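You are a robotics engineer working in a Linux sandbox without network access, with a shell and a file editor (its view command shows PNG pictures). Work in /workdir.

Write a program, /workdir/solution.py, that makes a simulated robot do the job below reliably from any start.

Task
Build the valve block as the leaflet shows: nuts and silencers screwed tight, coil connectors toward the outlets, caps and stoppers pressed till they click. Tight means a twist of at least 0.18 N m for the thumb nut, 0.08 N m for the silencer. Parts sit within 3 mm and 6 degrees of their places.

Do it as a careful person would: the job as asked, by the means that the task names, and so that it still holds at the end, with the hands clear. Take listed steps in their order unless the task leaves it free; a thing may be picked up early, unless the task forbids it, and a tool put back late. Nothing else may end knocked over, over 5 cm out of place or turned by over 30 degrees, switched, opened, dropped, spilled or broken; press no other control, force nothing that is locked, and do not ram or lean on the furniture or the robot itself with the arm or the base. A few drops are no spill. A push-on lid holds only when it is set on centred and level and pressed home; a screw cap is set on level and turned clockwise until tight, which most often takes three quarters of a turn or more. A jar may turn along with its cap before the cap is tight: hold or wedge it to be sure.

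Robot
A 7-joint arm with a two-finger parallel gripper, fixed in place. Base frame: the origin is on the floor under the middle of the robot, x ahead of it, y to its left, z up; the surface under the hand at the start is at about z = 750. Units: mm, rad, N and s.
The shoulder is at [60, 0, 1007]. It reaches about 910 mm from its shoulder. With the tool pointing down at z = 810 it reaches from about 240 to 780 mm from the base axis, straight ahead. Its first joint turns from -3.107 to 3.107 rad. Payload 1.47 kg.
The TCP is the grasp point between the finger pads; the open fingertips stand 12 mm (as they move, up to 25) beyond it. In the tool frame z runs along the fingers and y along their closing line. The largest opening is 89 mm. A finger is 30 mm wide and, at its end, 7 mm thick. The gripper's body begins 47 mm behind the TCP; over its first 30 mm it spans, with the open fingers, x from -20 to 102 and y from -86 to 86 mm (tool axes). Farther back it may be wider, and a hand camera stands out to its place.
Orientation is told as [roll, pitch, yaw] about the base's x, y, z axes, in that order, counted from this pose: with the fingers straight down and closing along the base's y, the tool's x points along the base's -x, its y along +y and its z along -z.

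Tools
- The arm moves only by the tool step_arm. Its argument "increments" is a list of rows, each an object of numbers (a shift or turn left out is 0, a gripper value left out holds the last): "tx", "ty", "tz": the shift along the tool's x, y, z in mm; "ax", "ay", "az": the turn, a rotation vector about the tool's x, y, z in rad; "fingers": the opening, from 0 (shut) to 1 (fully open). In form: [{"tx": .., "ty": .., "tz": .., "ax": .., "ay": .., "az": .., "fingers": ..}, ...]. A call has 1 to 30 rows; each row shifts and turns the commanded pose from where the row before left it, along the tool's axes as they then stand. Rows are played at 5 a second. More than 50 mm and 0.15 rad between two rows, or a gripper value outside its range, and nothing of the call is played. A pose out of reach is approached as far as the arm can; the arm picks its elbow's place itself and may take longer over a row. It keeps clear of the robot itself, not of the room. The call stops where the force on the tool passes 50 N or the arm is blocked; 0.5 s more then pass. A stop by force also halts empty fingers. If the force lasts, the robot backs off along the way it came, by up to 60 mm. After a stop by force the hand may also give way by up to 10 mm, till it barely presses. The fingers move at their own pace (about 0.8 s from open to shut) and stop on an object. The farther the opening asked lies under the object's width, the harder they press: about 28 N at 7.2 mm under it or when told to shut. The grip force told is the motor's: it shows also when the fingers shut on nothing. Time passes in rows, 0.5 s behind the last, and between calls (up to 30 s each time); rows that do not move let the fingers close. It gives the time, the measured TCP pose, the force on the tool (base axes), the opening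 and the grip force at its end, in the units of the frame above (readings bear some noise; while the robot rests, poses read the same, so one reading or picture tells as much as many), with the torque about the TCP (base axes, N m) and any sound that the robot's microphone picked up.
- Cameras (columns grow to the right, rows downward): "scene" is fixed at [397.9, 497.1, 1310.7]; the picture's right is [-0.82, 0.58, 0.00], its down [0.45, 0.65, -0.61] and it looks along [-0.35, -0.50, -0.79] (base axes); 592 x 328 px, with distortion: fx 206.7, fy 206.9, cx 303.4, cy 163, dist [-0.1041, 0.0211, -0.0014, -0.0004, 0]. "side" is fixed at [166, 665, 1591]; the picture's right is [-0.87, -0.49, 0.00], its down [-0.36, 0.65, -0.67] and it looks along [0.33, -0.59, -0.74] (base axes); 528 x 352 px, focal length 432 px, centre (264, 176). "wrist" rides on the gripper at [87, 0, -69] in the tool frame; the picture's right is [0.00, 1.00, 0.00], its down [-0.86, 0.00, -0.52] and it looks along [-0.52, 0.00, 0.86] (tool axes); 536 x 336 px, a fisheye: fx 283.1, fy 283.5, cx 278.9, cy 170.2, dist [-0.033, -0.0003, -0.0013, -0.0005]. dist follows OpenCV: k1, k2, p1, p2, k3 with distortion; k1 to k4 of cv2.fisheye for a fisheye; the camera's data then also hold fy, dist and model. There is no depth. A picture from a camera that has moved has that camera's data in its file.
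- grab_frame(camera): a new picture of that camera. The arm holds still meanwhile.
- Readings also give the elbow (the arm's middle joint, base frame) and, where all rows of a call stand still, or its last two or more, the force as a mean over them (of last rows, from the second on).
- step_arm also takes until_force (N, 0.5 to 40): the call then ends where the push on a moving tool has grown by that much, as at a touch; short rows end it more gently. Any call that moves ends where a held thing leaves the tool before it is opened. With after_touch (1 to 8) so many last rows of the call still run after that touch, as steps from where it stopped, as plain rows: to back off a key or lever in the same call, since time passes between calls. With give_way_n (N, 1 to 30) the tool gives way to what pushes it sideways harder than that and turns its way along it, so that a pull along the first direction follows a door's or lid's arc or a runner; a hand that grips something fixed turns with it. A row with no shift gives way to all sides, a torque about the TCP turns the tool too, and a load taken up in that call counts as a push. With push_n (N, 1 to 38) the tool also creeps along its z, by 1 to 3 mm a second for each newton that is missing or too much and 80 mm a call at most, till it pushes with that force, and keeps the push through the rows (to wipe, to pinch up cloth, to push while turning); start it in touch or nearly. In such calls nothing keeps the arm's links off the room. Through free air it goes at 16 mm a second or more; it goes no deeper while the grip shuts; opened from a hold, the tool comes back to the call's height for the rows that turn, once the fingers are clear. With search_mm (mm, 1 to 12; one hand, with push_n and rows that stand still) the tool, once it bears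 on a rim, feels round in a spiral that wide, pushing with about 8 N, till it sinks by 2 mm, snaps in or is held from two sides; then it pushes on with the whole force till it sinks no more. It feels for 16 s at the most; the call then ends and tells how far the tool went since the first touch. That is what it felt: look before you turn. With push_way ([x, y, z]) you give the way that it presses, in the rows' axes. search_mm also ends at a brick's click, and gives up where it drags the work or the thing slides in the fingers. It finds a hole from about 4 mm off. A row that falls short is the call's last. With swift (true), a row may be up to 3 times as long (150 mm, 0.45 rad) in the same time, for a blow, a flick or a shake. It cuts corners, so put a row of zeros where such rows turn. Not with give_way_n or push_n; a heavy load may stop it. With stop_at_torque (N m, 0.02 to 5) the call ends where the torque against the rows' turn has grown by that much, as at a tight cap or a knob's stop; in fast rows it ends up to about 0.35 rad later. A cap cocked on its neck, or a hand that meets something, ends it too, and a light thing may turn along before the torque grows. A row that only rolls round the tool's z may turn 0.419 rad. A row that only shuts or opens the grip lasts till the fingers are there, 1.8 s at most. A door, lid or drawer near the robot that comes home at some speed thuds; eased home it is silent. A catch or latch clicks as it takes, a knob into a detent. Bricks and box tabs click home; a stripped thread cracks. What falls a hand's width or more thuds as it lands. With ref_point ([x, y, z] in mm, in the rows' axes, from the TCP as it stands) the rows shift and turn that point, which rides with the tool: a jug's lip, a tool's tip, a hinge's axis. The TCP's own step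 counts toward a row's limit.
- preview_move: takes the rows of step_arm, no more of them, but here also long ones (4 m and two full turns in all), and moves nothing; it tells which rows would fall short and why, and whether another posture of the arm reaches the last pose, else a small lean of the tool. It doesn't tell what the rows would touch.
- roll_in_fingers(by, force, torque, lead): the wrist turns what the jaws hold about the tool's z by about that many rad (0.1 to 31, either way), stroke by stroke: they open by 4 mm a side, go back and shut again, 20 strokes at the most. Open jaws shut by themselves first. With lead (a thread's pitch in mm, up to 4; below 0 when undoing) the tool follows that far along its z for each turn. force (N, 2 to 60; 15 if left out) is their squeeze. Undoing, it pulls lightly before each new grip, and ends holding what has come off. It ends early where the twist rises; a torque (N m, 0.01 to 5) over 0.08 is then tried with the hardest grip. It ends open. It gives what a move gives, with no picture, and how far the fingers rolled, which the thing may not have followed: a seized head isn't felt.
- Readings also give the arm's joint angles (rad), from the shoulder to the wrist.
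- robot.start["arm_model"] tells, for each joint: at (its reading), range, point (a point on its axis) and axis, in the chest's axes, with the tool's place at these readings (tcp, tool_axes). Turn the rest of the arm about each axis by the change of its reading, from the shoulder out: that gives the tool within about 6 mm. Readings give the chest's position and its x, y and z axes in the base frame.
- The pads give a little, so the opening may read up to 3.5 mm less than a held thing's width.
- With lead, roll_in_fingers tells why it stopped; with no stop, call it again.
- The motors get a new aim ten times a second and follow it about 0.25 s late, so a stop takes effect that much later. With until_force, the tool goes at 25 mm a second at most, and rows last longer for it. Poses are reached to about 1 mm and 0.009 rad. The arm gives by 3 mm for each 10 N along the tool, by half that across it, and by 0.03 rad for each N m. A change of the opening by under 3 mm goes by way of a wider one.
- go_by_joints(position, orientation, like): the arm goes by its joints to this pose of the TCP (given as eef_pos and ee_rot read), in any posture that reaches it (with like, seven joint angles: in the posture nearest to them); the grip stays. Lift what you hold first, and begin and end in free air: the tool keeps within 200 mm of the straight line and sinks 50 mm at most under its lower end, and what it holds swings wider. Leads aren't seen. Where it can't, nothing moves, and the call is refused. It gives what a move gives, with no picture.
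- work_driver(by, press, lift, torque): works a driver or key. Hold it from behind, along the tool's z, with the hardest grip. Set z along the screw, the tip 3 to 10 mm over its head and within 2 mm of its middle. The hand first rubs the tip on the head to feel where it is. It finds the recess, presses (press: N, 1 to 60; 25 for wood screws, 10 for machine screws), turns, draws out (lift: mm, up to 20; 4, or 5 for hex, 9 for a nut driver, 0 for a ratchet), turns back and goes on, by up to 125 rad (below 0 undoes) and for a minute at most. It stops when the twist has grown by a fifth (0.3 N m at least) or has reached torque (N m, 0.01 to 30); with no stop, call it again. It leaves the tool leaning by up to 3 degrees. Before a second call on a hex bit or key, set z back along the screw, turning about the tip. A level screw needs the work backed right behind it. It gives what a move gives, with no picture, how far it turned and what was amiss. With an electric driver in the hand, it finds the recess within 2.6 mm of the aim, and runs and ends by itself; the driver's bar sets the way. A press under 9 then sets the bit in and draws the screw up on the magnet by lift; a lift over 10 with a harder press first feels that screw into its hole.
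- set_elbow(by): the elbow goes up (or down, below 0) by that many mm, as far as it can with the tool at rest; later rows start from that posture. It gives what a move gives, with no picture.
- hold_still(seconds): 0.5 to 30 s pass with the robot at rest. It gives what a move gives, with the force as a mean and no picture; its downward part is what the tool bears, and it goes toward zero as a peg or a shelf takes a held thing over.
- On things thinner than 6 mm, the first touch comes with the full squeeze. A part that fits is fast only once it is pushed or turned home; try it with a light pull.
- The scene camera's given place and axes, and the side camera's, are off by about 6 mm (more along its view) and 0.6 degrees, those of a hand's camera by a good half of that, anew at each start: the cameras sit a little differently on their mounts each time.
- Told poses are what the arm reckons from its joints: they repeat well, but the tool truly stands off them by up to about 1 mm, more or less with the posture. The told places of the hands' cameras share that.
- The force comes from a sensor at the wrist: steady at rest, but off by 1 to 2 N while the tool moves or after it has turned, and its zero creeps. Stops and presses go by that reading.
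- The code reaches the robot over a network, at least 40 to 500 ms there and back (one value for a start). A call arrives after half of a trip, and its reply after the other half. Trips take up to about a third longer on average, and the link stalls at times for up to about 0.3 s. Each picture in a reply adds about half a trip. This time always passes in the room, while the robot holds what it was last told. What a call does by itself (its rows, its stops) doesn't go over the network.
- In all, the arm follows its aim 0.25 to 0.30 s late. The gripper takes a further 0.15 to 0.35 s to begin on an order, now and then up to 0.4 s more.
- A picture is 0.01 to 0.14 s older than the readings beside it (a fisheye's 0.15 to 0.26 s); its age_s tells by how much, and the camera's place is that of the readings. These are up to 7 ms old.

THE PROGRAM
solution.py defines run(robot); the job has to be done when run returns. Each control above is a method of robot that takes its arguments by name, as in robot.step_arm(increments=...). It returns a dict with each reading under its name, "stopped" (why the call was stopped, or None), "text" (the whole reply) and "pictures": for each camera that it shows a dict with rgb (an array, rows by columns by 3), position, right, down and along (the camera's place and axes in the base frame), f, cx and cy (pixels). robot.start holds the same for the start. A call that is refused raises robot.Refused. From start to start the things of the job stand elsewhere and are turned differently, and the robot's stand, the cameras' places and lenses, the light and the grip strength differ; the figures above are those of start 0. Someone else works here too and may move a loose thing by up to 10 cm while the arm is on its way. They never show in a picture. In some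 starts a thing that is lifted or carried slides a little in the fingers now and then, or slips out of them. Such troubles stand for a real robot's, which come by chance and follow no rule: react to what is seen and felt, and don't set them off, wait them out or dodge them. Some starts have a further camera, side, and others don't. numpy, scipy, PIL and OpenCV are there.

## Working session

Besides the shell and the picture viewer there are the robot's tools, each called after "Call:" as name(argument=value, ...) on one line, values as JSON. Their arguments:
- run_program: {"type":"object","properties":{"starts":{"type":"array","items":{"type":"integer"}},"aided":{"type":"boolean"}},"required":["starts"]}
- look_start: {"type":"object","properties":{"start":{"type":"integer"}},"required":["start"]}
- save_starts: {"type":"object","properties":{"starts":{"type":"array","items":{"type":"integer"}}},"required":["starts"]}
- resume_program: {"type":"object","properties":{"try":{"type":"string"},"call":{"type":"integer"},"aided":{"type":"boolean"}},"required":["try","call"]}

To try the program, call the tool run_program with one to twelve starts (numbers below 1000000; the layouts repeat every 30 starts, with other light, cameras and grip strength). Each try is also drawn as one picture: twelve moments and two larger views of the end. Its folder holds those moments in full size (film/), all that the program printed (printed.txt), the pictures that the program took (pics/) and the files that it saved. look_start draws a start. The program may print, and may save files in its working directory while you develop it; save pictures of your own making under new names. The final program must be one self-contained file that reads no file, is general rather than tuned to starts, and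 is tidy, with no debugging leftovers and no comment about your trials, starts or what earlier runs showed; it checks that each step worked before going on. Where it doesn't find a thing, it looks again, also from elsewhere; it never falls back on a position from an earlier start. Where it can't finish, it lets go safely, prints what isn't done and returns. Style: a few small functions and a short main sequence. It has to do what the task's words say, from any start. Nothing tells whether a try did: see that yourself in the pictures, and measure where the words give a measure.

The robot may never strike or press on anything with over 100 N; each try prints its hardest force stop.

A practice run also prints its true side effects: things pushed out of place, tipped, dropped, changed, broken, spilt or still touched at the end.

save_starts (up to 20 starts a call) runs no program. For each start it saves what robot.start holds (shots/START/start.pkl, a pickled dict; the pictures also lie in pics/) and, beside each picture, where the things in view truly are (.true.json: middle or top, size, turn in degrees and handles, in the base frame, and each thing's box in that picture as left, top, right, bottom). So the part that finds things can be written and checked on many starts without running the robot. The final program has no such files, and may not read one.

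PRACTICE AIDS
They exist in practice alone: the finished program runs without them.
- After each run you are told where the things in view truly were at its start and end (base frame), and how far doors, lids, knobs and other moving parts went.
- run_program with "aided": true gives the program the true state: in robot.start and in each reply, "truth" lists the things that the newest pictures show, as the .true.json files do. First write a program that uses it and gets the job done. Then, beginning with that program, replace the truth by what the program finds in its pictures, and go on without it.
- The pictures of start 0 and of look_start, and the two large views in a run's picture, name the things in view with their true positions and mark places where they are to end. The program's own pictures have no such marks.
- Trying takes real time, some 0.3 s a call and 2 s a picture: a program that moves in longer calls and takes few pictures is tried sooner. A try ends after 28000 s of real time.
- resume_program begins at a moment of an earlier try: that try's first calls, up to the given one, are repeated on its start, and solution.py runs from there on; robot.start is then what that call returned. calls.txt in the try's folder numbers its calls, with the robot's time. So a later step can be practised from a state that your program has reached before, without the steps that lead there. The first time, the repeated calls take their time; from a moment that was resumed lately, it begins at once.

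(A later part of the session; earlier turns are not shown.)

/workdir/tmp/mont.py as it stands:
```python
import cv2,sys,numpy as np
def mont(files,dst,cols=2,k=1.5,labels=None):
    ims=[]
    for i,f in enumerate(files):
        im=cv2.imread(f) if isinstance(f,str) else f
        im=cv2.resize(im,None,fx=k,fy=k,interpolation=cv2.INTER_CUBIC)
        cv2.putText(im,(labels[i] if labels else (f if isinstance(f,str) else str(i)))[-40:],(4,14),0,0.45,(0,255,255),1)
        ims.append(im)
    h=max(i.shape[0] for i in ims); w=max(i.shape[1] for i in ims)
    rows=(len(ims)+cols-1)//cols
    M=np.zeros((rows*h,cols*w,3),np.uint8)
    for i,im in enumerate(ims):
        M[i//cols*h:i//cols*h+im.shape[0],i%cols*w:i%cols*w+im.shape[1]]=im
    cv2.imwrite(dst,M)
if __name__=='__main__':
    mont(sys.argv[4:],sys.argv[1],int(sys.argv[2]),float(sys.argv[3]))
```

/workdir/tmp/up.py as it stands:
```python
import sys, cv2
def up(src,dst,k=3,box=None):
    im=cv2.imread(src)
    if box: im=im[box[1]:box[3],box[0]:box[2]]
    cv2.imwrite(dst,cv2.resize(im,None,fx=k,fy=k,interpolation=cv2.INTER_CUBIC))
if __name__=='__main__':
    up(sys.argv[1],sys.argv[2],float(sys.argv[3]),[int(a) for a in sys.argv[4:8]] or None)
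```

View /workdir/tmp/a.png

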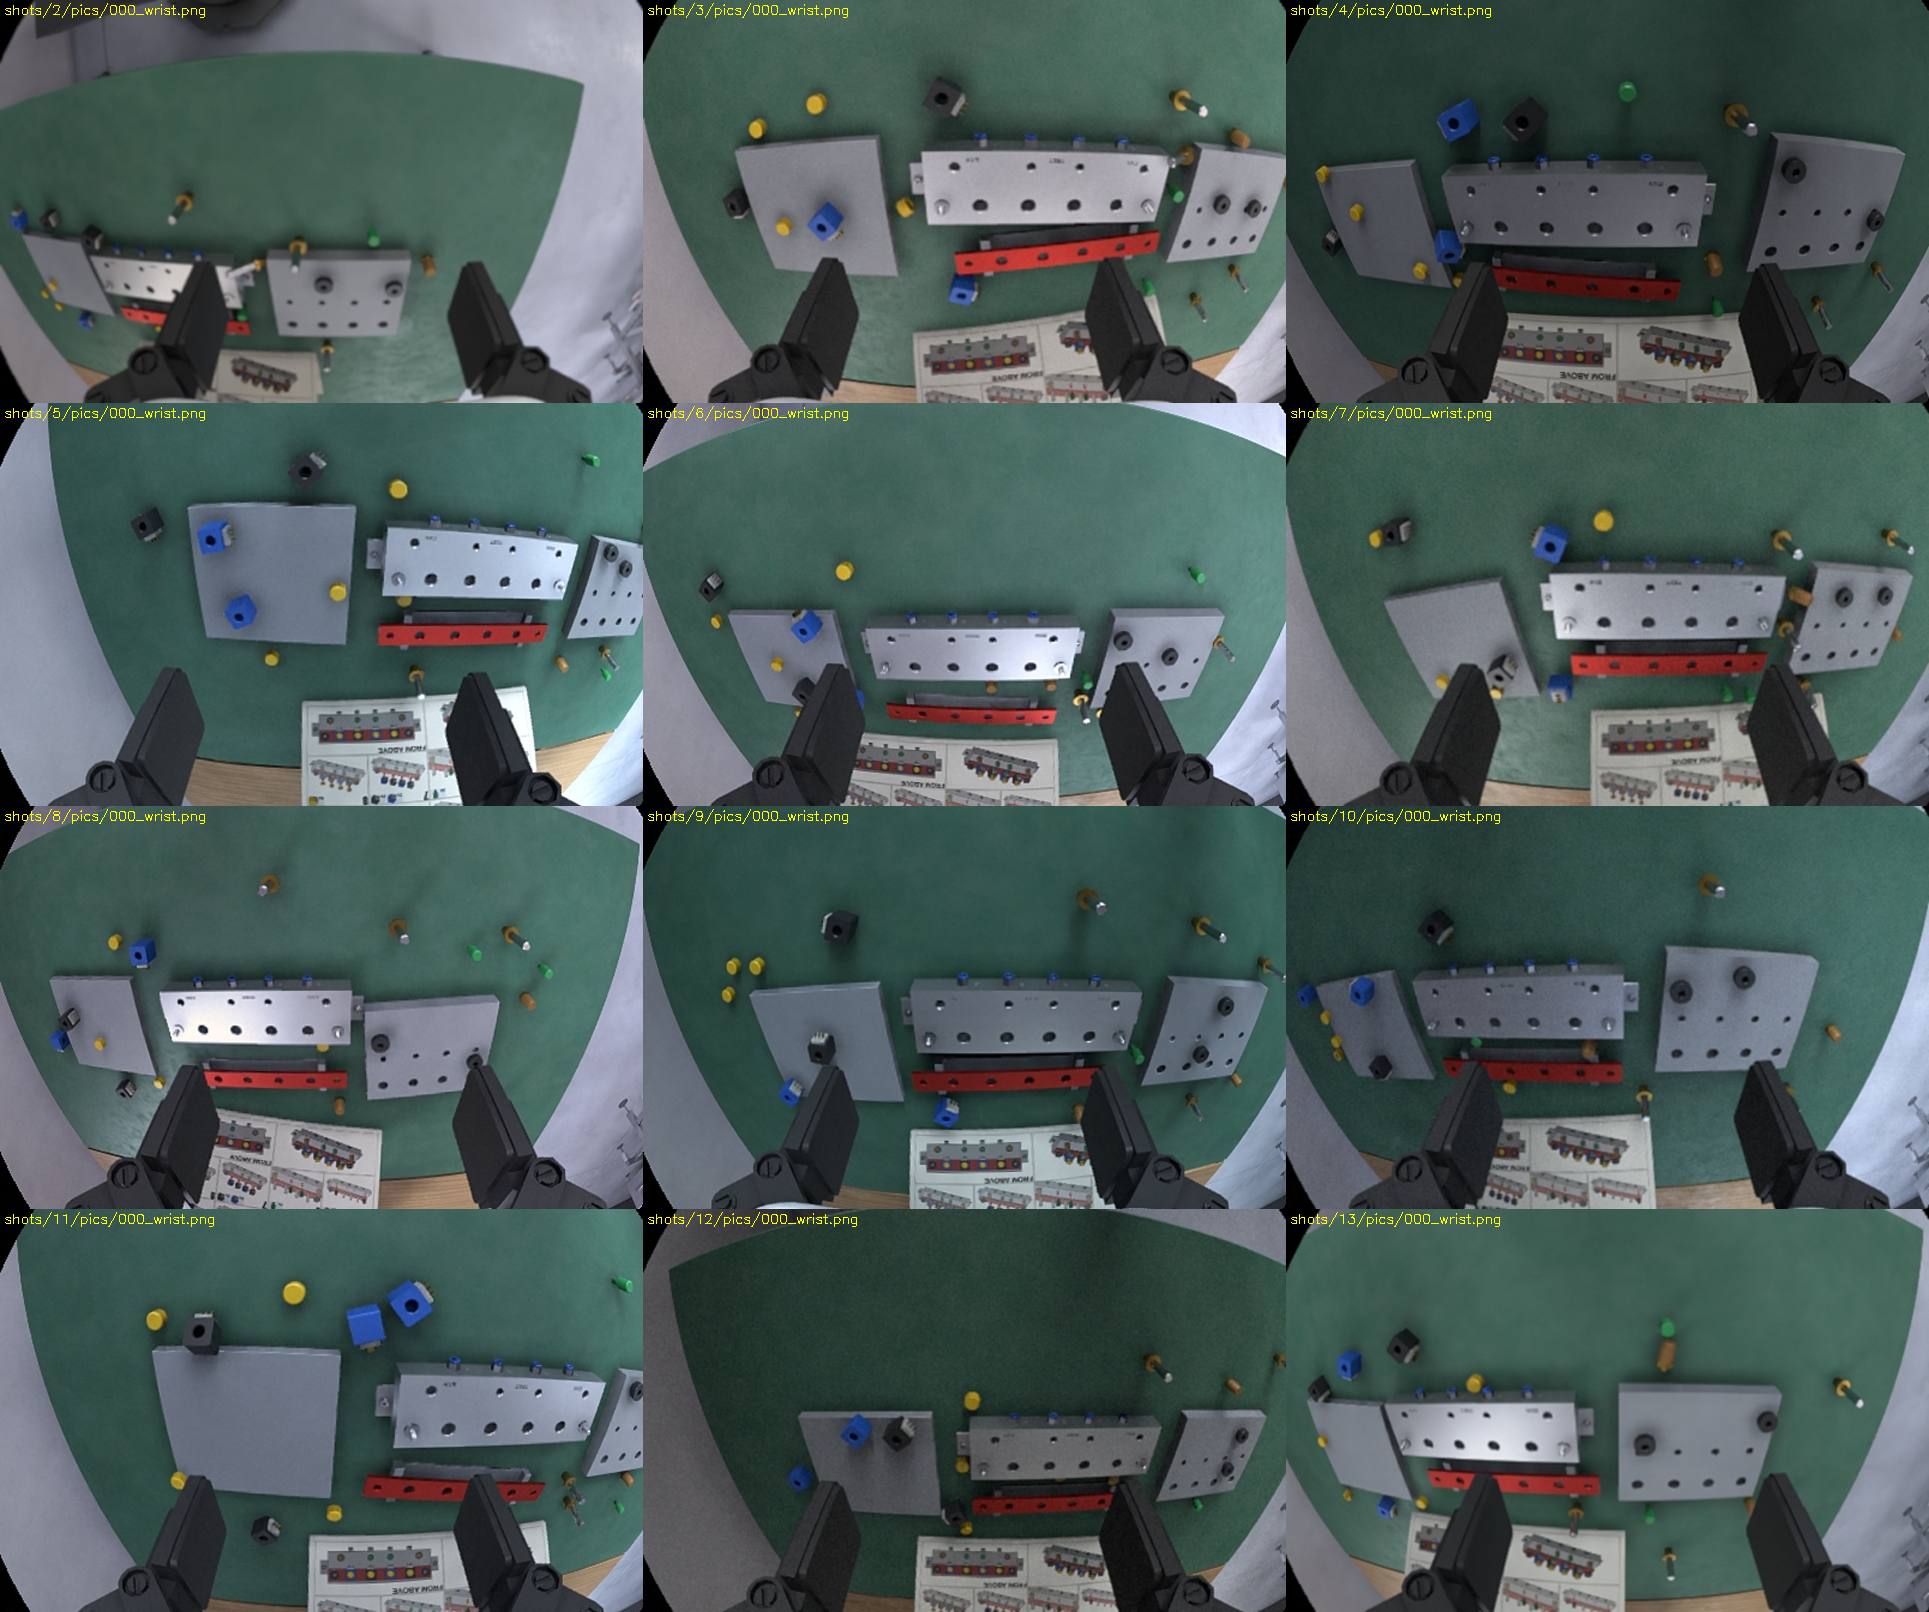

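View /workdir/tmp/b.png

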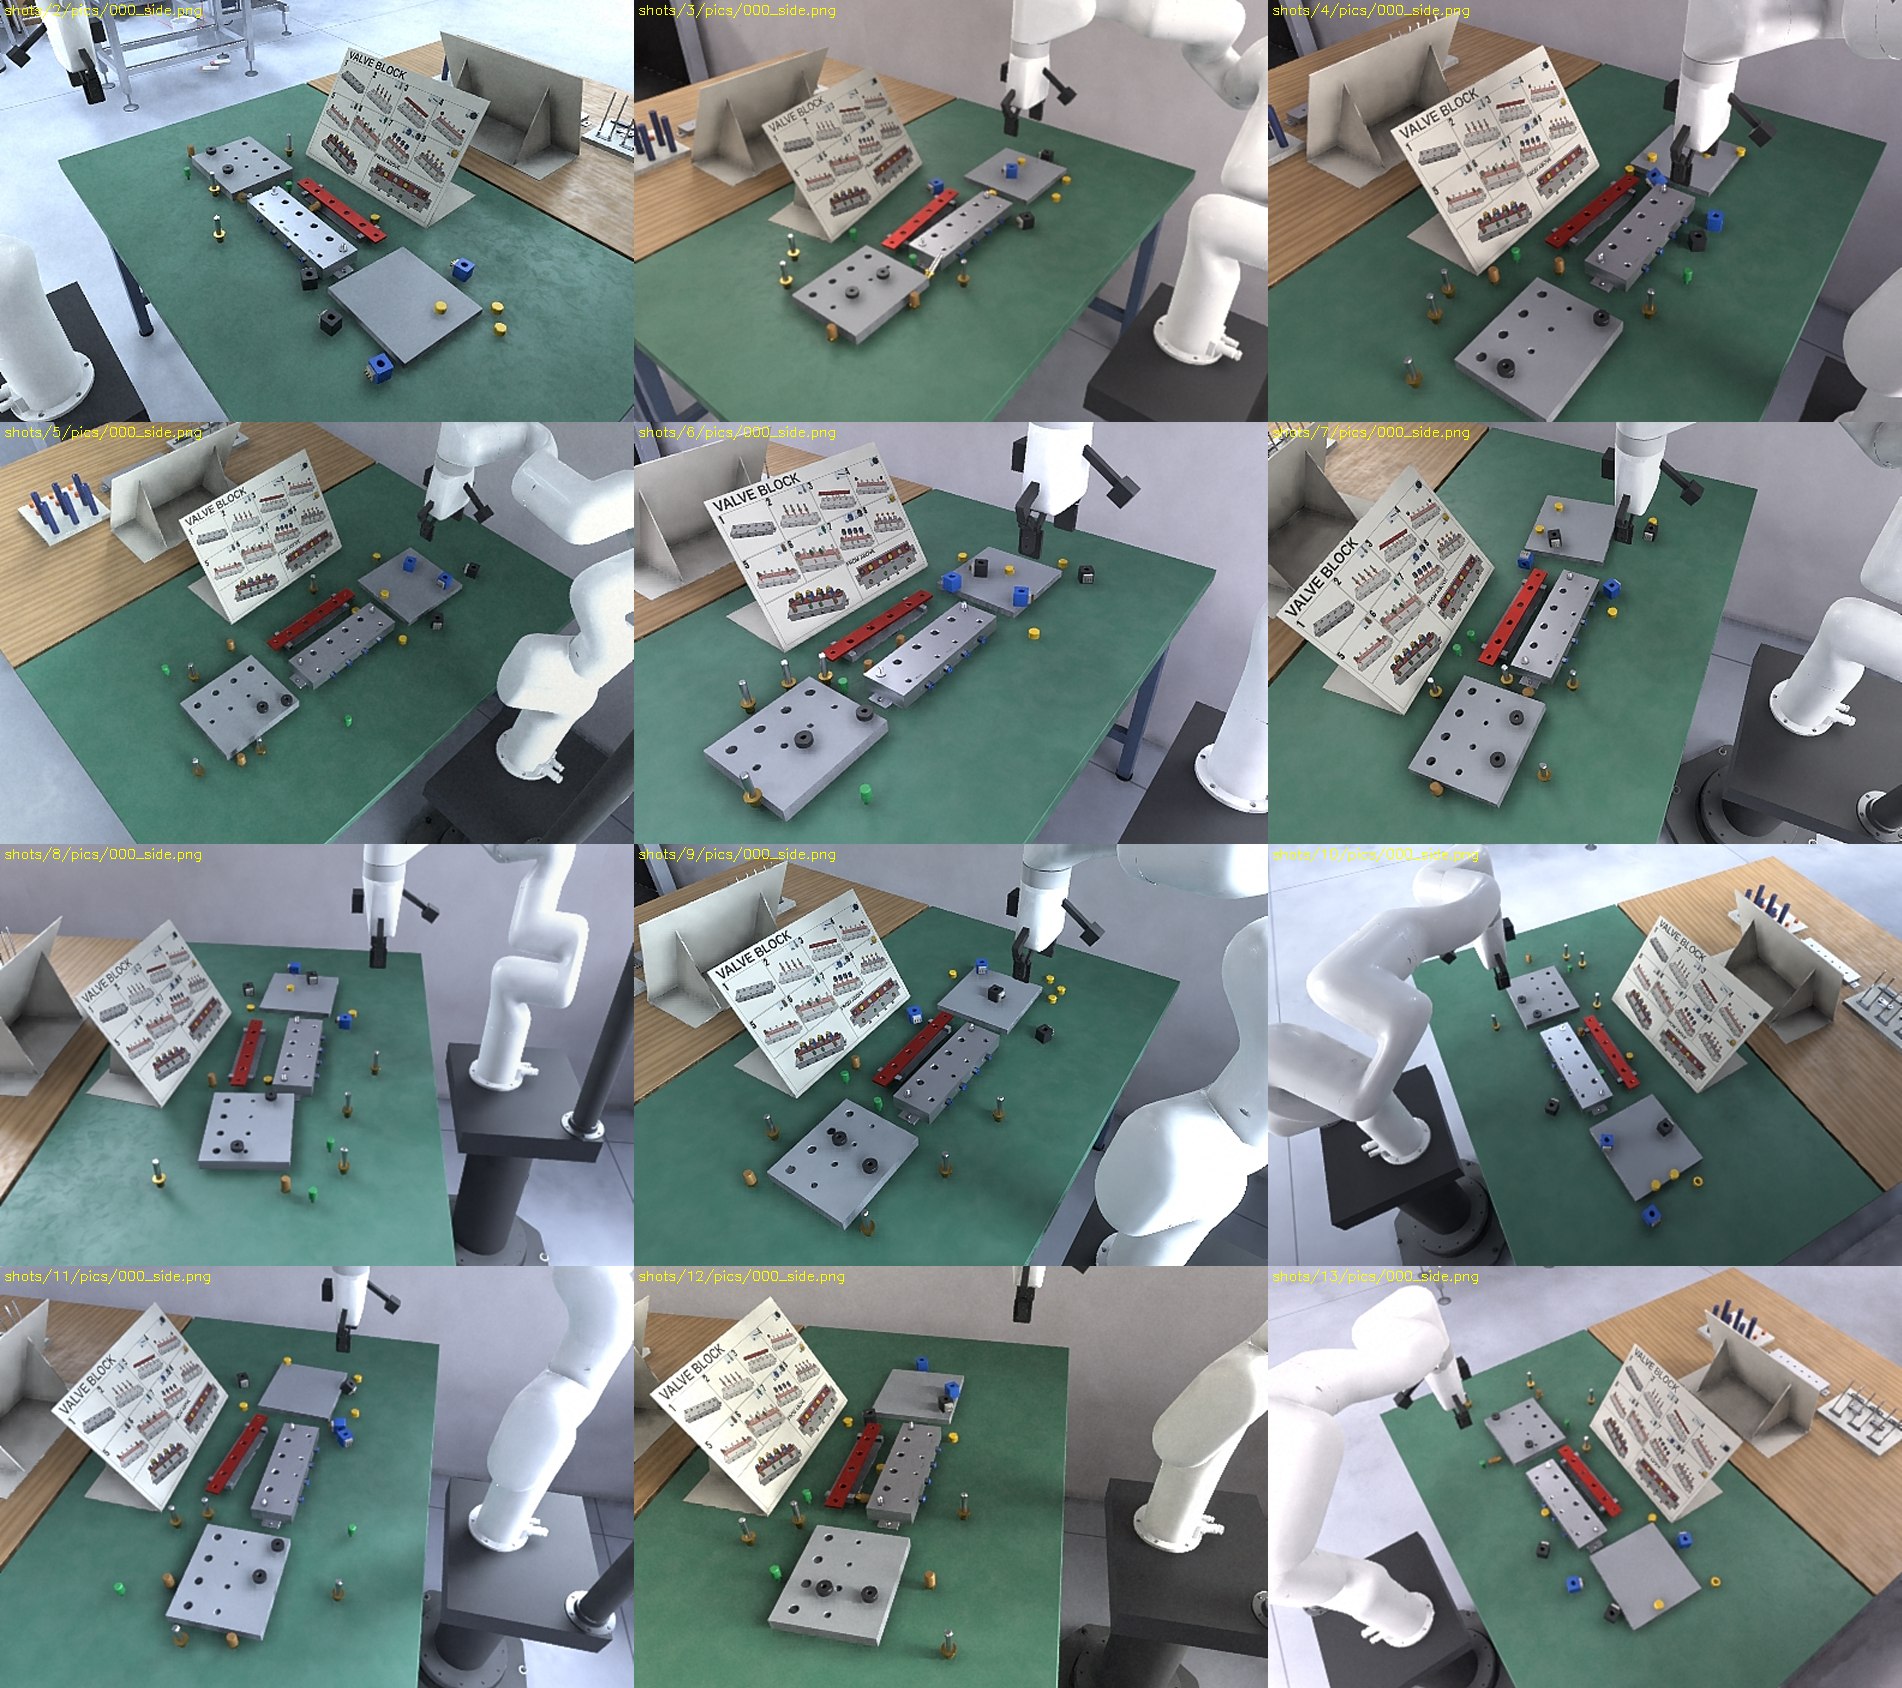

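```bash
cd /workdir; mkdir -p dev; cat > dev/base0.py <<'E'
import numpy as np, pickle, time, os, sys
from scipy.spatial.transform import Rotation as Rot
R0=np.diag([-1.,1,-1])
def rot_of(r): return Rot.from_euler('xyz',r['ee_rot']).as_matrix()@R0
def ori(yaw=0,pitch=0,roll=0): return Rot.from_euler('xyz',[roll,pitch,yaw]).as_matrix()@R0
class Arm:
    def __init__(s,robot):
        s.robot=robot; s.last=robot.start; s.log=[]
    @property
    def p(s): return np.array(s.last['eef_pos'],float)
    @property
    def R(s): return rot_of(s.last)
    def rows(s,p,R,step=45,turn=0.14,p0=None,R0_=None):
        p0=s.p if p0 is None else p0; Ra=s.R if R0_ is None else R0_
        rv=Rot.from_matrix(Ra.T@R).as_rotvec(); d=np.asarray(p,float)-p0
        n=int(max(1,np.ceil(np.linalg.norm(d)/step),np.ceil(np.linalg.norm(rv)/turn)))
        out=[]
        for i in range(n):
            t=(Ra@Rot.from_rotvec(rv*i/n).as_matrix()).T@d/n
            out.append(dict(tx=t[0],ty=t[1],tz=t[2],ax=rv[0]/n,ay=rv[1]/n,az=rv[2]/n))
        return [{k:float(v) for k,v in r.items()} for r in out]
    def go(s,p,R=None,fingers=None,**kw):
        R=s.R if R is None else R
        rows=s.rows(p,R)
        if fingers is not None: rows[0]['fingers']=fingers
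        for i in range(0,len(rows),30):
            t=time.time(); s.last=s.robot.step_arm(increments=rows[i:i+30],**kw)
            print('go',len(rows),'err',np.round(s.p-p,1),np.round(Rot.from_matrix(s.R@R.T).as_rotvec(),4),s.last['stopped'],list(s.last.get('pictures',{})),'t %.1f'%(time.time()-t),s.last['clock'])
        return s.last
    def snap(s,cam='wrist'):
        t=time.time(); r=s.robot.grab_frame(camera=cam); print('snap %.1f'%(time.time()-t))
        s.log.append(r); return r
E
cat dev/base0.py > solution.py; cat >> solution.py <<'E'
def run(robot):
    print(os.getcwd(), os.listdir('.'), os.cpu_count(), sys.version)
    print([a for a in dir(robot) if not a.startswith('_')])
    a=Arm(robot)
    print(robot.start.keys()); print(robot.start.get('truth'))
    r=a.go([500,0,950],ori(0)); print(r['text']); print(r.keys())
    r=a.snap(); print(r['text']); print(r.keys()); print(r.get('truth'))
    a.go([640,0,1000],ori(0,-0.45)); a.snap()
    a.go([540,80,860],ori(0)); a.snap()
    a.go([540,-80,860],ori(0)); a.snap()
    a.go([490,0,840],ori(0,0)); a.snap()
    a.go([540,420,850],ori(0)); a.snap()
    a.go([700,250,850],ori(0)); a.snap()
    a.go([620,350,850],ori(0),fingers=0.3); a.snap()
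    a.go([560,-230,850],ori(0),fingers=0.0); a.snap()
    a.snap('side'); a.snap('scene')
    pickle.dump(a.log,open('log.pkl','wb'))
E
```

```text
(no output)
```

Call:
run_program(starts=[0], aided=true)

```text
start 0: the program ran to its end; ended at 22 s after 20 calls; force stops 0; side effects: none; picture: runs/004_start0/film.png
truly, at the start (base frame, mm): valve cartridge middle [739.0, 156.0, 784.0], turned 25.0 degrees; solenoid coil middle [467.0, -18.0, 765.0], turned 116.0 degrees; valve cartridge middle [490.0, 300.0, 789.0], turned -97.0 degrees; solenoid coil middle [607.0, -321.0, 781.0], turned 50.0 degrees; valve cartridge middle [546.0, 454.0, 784.0], turned -108.0 degrees; solenoid coil middle [467.0, -108.0, 765.0], turned 156.0 degrees; valve cartridge middle [787.0, 384.0, 784.0], turned 79.0 degrees; solenoid coil middle [537.0, -233.0, 781.0], turned 16.0 degrees; retaining plate middle [651.0, 5.0, 769.0], turned -98.0 degrees; coil cap middle [647.0, -176.0, 757.0], turned 167.0 degrees; coil cap middle [606.0, -211.0, 773.0], turned -64.0 degrees; coil cap middle [629.0, -389.0, 773.0], turned -1.0 degrees; coil cap middle [487.0, -452.0, 757.0], turned 32.0 degrees; thumb nut middle [621.0, 369.0, 782.0], turned 75.0 degrees; silencer middle [722.0, 262.0, 759.0], turned -61.0 degrees; test port stopper middle [444.0, 335.0, 767.0], turned 28.0 degrees
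truly, at the end (base frame, mm): valve cartridge middle [739.0, 156.0, 784.0], turned 25.0 degrees; solenoid coil middle [467.0, -18.0, 765.0], turned 116.0 degrees; valve cartridge middle [490.0, 300.0, 789.0], turned -97.0 degrees; solenoid coil middle [607.0, -321.0, 781.0], turned 50.0 degrees; valve cartridge middle [546.0, 454.0, 784.0], turned -108.0 degrees; solenoid coil middle [467.0, -108.0, 765.0], turned 156.0 degrees; valve cartridge middle [787.0, 384.0, 784.0], turned 79.0 degrees; solenoid coil middle [537.0, -233.0, 781.0], turned 16.0 degrees; retaining plate middle [651.0, 5.0, 769.0], turned -98.0 degrees; coil cap middle [647.0, -176.0, 757.0], turned 167.0 degrees; coil cap middle [606.0, -211.0, 773.0], turned -64.0 degrees; coil cap middle [629.0, -389.0, 773.0], turned -1.0 degrees; coil cap middle [487.0, -452.0, 757.0], turned 32.0 degrees; thumb nut middle [621.0, 369.0, 782.0], turned 75.0 degrees; silencer middle [722.0, 262.0, 759.0], turned -61.0 degrees; test port stopper middle [444.0, 335.0, 767.0], turned 28.0 degrees
'foot_top_z': [755.0, 824.0]}, {'name': 'solenoid coil', 'centre': [607.0, -321.0, 781.0], 'size': [30.0, 42.0, 30.0], 'yaw': 50.0, 'tilt': 0, 'foot_top_z': [766.0, 796.0]}, {'name': 'valve cartridge', 'centre': [546.0, 454.0, 784.0], 'size': [24.0, 24.0, 68.0], 'yaw': -108.0, 'tilt': 0, 'foot_top_z': [750.0, 818.0]}, {'name': 'solenoid coil', 'centre': [467.0, -108.0, 765.0], 'size': [30.0, 42.0, 30.0], 'yaw': 156.0, 'tilt': 0, 'foot_top_z': [750.0, 780.0]}, {'name': 'valve cartridge', 'centre': [787.0, 384.0, 784.0], 'size': [24.0, 24.0, 68.0], 'yaw': 79.0, 'tilt': 0, 'foot_top_z': [750.0, 818.0]}, {'name': 'solenoid coil', 'centre': [537.0, -233.0, 781.0], 'size': [30.0, 42.0, 30.0], 'yaw': 16.0, 'tilt': 0, 'foot_top_z':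 [766.0, 796.0]}, {'name': 'retaining plate', 'centre': [651.0, 5.0, 769.0], 'size': [280.0, 34.0, 6.0], 'yaw': -98.0, 'tilt': 0, 'foot_top_z': [766.0, 772.0]}, {'name': 'coil cap', 'centre': [647.0, -176.0, 757.0], 'size': [21.0, 21.0, 14.0], 'yaw': 167.0, 'tilt': 0, 'foot_top_z': [750.0, 764.0]}, {'name': 'coil cap', 'centre': [606.0, -211.0, 773.0], 'size': [21.0, 21.0, 14.0], 'yaw': -64.0, 'tilt': 0, 'foot_top_z': [766.0, 780.0]}, {'name': 'coil cap', 'centre': [629.0, -389.0, 773.0], 'size': [21.0, 21.0, 14.0], 'yaw': -1.0, 'tilt': 0, 'foot_top_z': [766.0, 780.0]}, {'name': 'coil cap', 'centre': [487.0, -452.0, 757.0], 'size': [21.0, 21.0, 14.0], 'yaw': 32.0, 'tilt': 0, 'foot_top_z': [750.0, 764.0]}, {'name': 'thumb nut', 'centre': [621.0, 369.0, 782.0], 'size': [27.0, 27.0, 16.0], 'yaw': 75.0, 'tilt': 0, 'foot_top_z': [774.0, 790.0]}, {'name': 'silencer', 'centre': [722.0, 262.0, 759.0], 'size': [21.0, 18.0, 37.0], 'yaw': -61.0, 'tilt': 91, 'foot_top_z': [745.0, 773.0]}, {'name': 'test port stopper', 'centre': [444.0, 335.0, 767.0], 'size': [16.0, 16.0, 34.0], 'yaw': 28.0, 'tilt': 0, 'foot_top_z': [750.0, 784.0]}]
go 4 err [-0.4 -0.2 -0.3] [0.0036 0.005  0.0017] None [] t 0.9 3.2
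snap 1.9
go 5 err [ 1.4  0.4 -1.1] [-0.    -0.007 -0.003] None [] t 1.0 5.1
snap 1.6
go 4 err [ 0.5 -0.3  0.5] [0.002 0.002 0.002] None [] t 1.1 6.8
snap 1.4
go 3 err [-0.3 -0.2 -0.5] [-0.004  0.     0.   ] None [] t 0.9 8.4
snap 1.2
go 10 err [ -0.6 -11.2  -0.2] [ 0.    -0.003  0.002] None [] t 2.0 11.7
snap 1.6
go 6 err [-1.4  0.7  0.9] [ 0.002 -0.004 -0.004] None [] t 1.7 14.6
snap 1.4
go 3 err [ 0.9 -0.9 -0.7] [ 0.     0.    -0.002] None [] t 1.4 17.4
snap 1.7
go 13 err [ 1.4 -0.5  2.5] [0.001 0.007 0.003] None [] t 2.2 20.9
snap 1.3
snap 0.6
snap 0.7
```

```bash
cd /workdir; ls -R runs/004_start0; cut -c1-900 runs/004_start0/printed.txt | head -60; cat runs/004_start0/calls.txt | cut -c1-200 | head
```

```text
runs/004_start0:
calls.txt
film
film.png
log.pkl
pics
printed.txt
solution.py

runs/004_start0/film:
00_0s.png
01_0s.png
02_5s.png
03_5s.png
04_12s.png
05_12s.png
06_17s.png
07_17s.png
08_21s.png
09_21s.png
10_22s.png
11_22s.png

runs/004_start0/pics:
000_scene.json
000_scene.png
000_side.json
000_side.png
000_wrist.json
000_wrist.png
002_wrist.json
002_wrist.png
004_wrist.json
004_wrist.png
007_wrist.json
007_wrist.png
009_wrist.json
009_wrist.png
011_wrist.json
011_wrist.png
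014_wrist.json
014_wrist.png
016_wrist.json
016_wrist.png
019_wrist.json
019_wrist.png
021_wrist.json
021_wrist.png
022_side.json
022_side.png
023_scene.json
023_scene.png
/workdir/runs/004_start0 ['.link', 'solution.py', 'printed.txt', 'pics'] 2 3.13.15 (main, Aug  5 2026, 12:25:43) [GCC 15.3.0]
['Refused', 'start']
dict_keys(['stopped', 'text', 'clock', 'eef_pos', 'ee_rot', 'ft_force', 'ft_torque', 'grip_width', 'grip_force', 'joint angles', 'elbow', 'chest position', 'chest axes', 'truth', 'pictures', 'arm_model'])
[{'name': 'valve cartridge', 'centre': [739.0, 156.0, 784.0], 'size': [24.0, 24.0, 68.0], 'yaw': 25.0, 'tilt': 0, 'foot_top_z': [750.0, 818.0]}, {'name': 'solenoid coil', 'centre': [467.0, -18.0, 765.0], 'size': [30.0, 42.0, 30.0], 'yaw': 116.0, 'tilt': 0, 'foot_top_z': [750.0, 780.0]}, {'name': 'valve cartridge', 'centre': [490.0, 300.0, 789.0], 'size': [24.0, 24.0, 68.0], 'yaw': -97.0, 'tilt': 3, 'foot_top_z': [755.0, 824.0]}, {'name': 'solenoid coil', 'centre': [607.0, -321.0, 781.0], 'size': [30.0, 42.0, 30.0], 'yaw': 50.0, 'tilt': 0, 'foot_top_z': [766.0, 796.0]}, {'name': 'valve cartridge', 'centre': [546.0, 454.0, 784.0], 'size': [24.0, 24.0, 68.0], 'yaw': -108.0, 'tilt': 0, 'foot_top_z': [750.0, 818.0]}, {'name': 'solenoid coil', 'centre': [467.0, -108.0, 765.0], 'size': [30.0, 42.0, 30.0], 'yaw': 156.0, 'tilt': 0, 'foot_top_z': [750.0, 780.0]}, {'name': 'valve cartridge', 'centr
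go 4 err [-0.2  0.3  0.5] [-0.004  0.003  0.   ] None [] t 0.8 1.5
clock: 1.5
eef_pos: [499.8, 0.3, 950.5]
ee_rot: [-0.004, 0.003, 0.0]
ft_force: [0.1, 0.3, 0.2]
ft_torque: [-0.01, 0.0, -0.01]
grip_width: 88.8
grip_force: 0.1
joint angles: [1.604, -0.71, -1.347, 2.126, -0.724, 1.295, -2.578]
elbow: [117.1, -181.1, 1237.0]
joints allow a turn about the tool's z of: [6.109, -0.698]
chest position: [-0.0, -0.1, 1007.0]
chest axes: [[1.0, 0.0, 0.0], [0.0, 1.0, 0.0], [0.0, 0.0, 1.0]]
dict_keys(['stopped', 'text', 'clock', 'eef_pos', 'ee_rot', 'ft_force', 'ft_torque', 'grip_width', 'grip_force', 'joint angles', 'elbow', "joints allow a turn about the tool's z of", 'chest position', 'chest axes', 'truth', 'pictures'])
snap 1.4
taken
dict_keys(['stopped', 'text', 'taken', 'truth', 'pictures'])
[{'name': 'valve cartridge', 'centre': [739.0, 156.0, 784.0], 'size': [24.0, 24.0, 68.0], 'yaw': 25.0, 'tilt': 0, 'foot_top_z': [750.0, 818.0]}, {'name': 'solenoid coil', 'centre': [467.0, -18.0, 765.0], 'size': [30.0, 42.0, 30.0], 'yaw': 116.0, 'tilt': 0, 'foot_top_z': [750.0, 780.0]}, {'name': 'valve cartridge', 'centre': [490.0, 300.0, 789.0], 'size': [24.0, 24.0, 68.0], 'yaw': -97.0, 'tilt': 3, 'foot_top_z': [755.0, 824.0]}, {'name': 'solenoid coil', 'centre': [607.0, -321.0, 781.0], 'size': [30.0, 42.0, 30.0], 'yaw': 50.0, 'tilt': 0, 'foot_top_z': [766.0, 796.0]}, {'name': 'valve cartridge', 'centre': [546.0, 454.0, 784.0], 'size': [24.0, 24.0, 68.0], 'yaw': -108.0, 'tilt': 0, 'foot_top_z': [750.0, 818.0]}, {'name': 'solenoid coil', 'centre': [467.0, -108.0, 765.0], 'size': [30.0, 42.0, 30.0], 'yaw': 156.0, 'tilt': 0, 'foot_top_z': [750.0, 780.0]}, {'name': 'valve cartridge', 'centr
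go 4 err [-0.4 -0.2 -0.3] [0.0036 0.005  0.0017] None [] t 0.9 3.2
snap 1.9
go 5 err [ 1.4  0.4 -1.1] [-0.    -0.007 -0.003] None [] t 1.0 5.1
snap 1.6
go 4 err [ 0.5 -0.3  0.5] [0.002 0.002 0.002] None [] t 1.1 6.8
snap 1.4
go 3 err [-0.3 -0.2 -0.5] [-0.004  0.     0.   ] None [] t 0.9 8.4
snap 1.2
go 10 err [ -0.6 -11.2  -0.2] [ 0.    -0.003  0.002] None [] t 2.0 11.7
snap 1.6
go 6 err [-1.4  0.7  0.9] [ 0.002 -0.004 -0.004] None [] t 1.7 14.6
snap 1.4
go 3 err [ 0.9 -0.9 -0.7] [ 0.     0.    -0.002] None [] t 1.4 17.4
snap 1.7
go 13 err [ 1.4 -0.5  2.5] [0.001 0.007 0.003] None [] t 2.2 20.9
snap 1.3
snap 0.6
snap 0.7
1 1.5 s step_arm
2 1.6 s grab_frame
3 3.2 s step_arm
4 3.3 s grab_frame
5 5.1 s step_arm
6 5.2 s grab_frame
7 6.8 s step_arm
8 6.9 s grab_frame
9 8.4 s step_arm
10 8.5 s grab_frame
```

View /workdir/runs/004_start0/film.png

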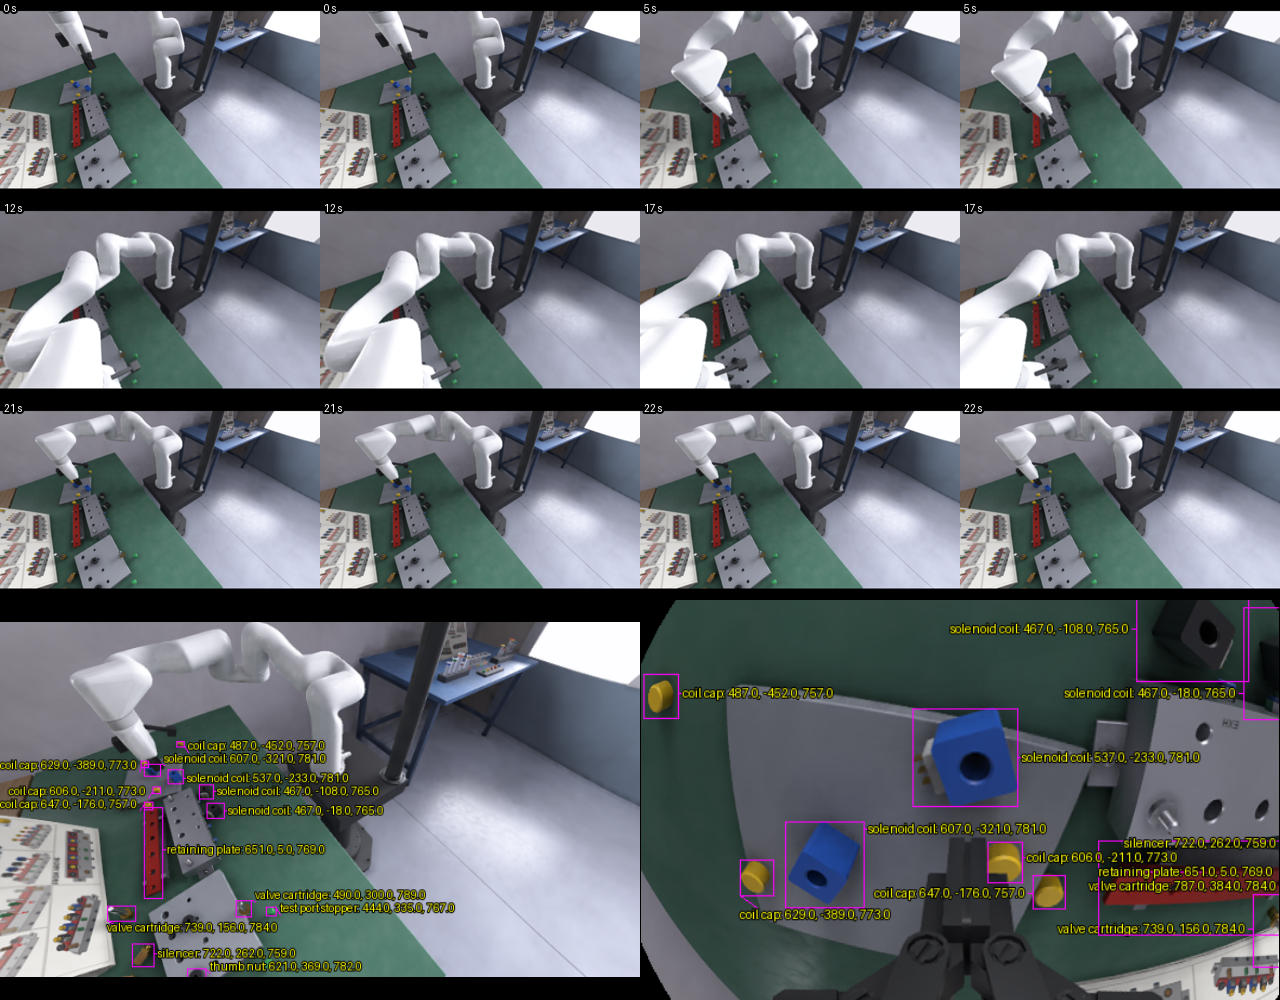

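```bash
cd /workdir; P=runs/004_start0/pics; python3 tmp/up.py $P/004_wrist.png tmp/a.png 3.3;  python3 tmp/mont.py tmp/b.png 2 1.8 $P/007_wrist.png $P/011_wrist.png $P/014_wrist.png $P/016_wrist.png $P/019_wrist.png $P/021_wrist.png
```

```text
(no output)
```

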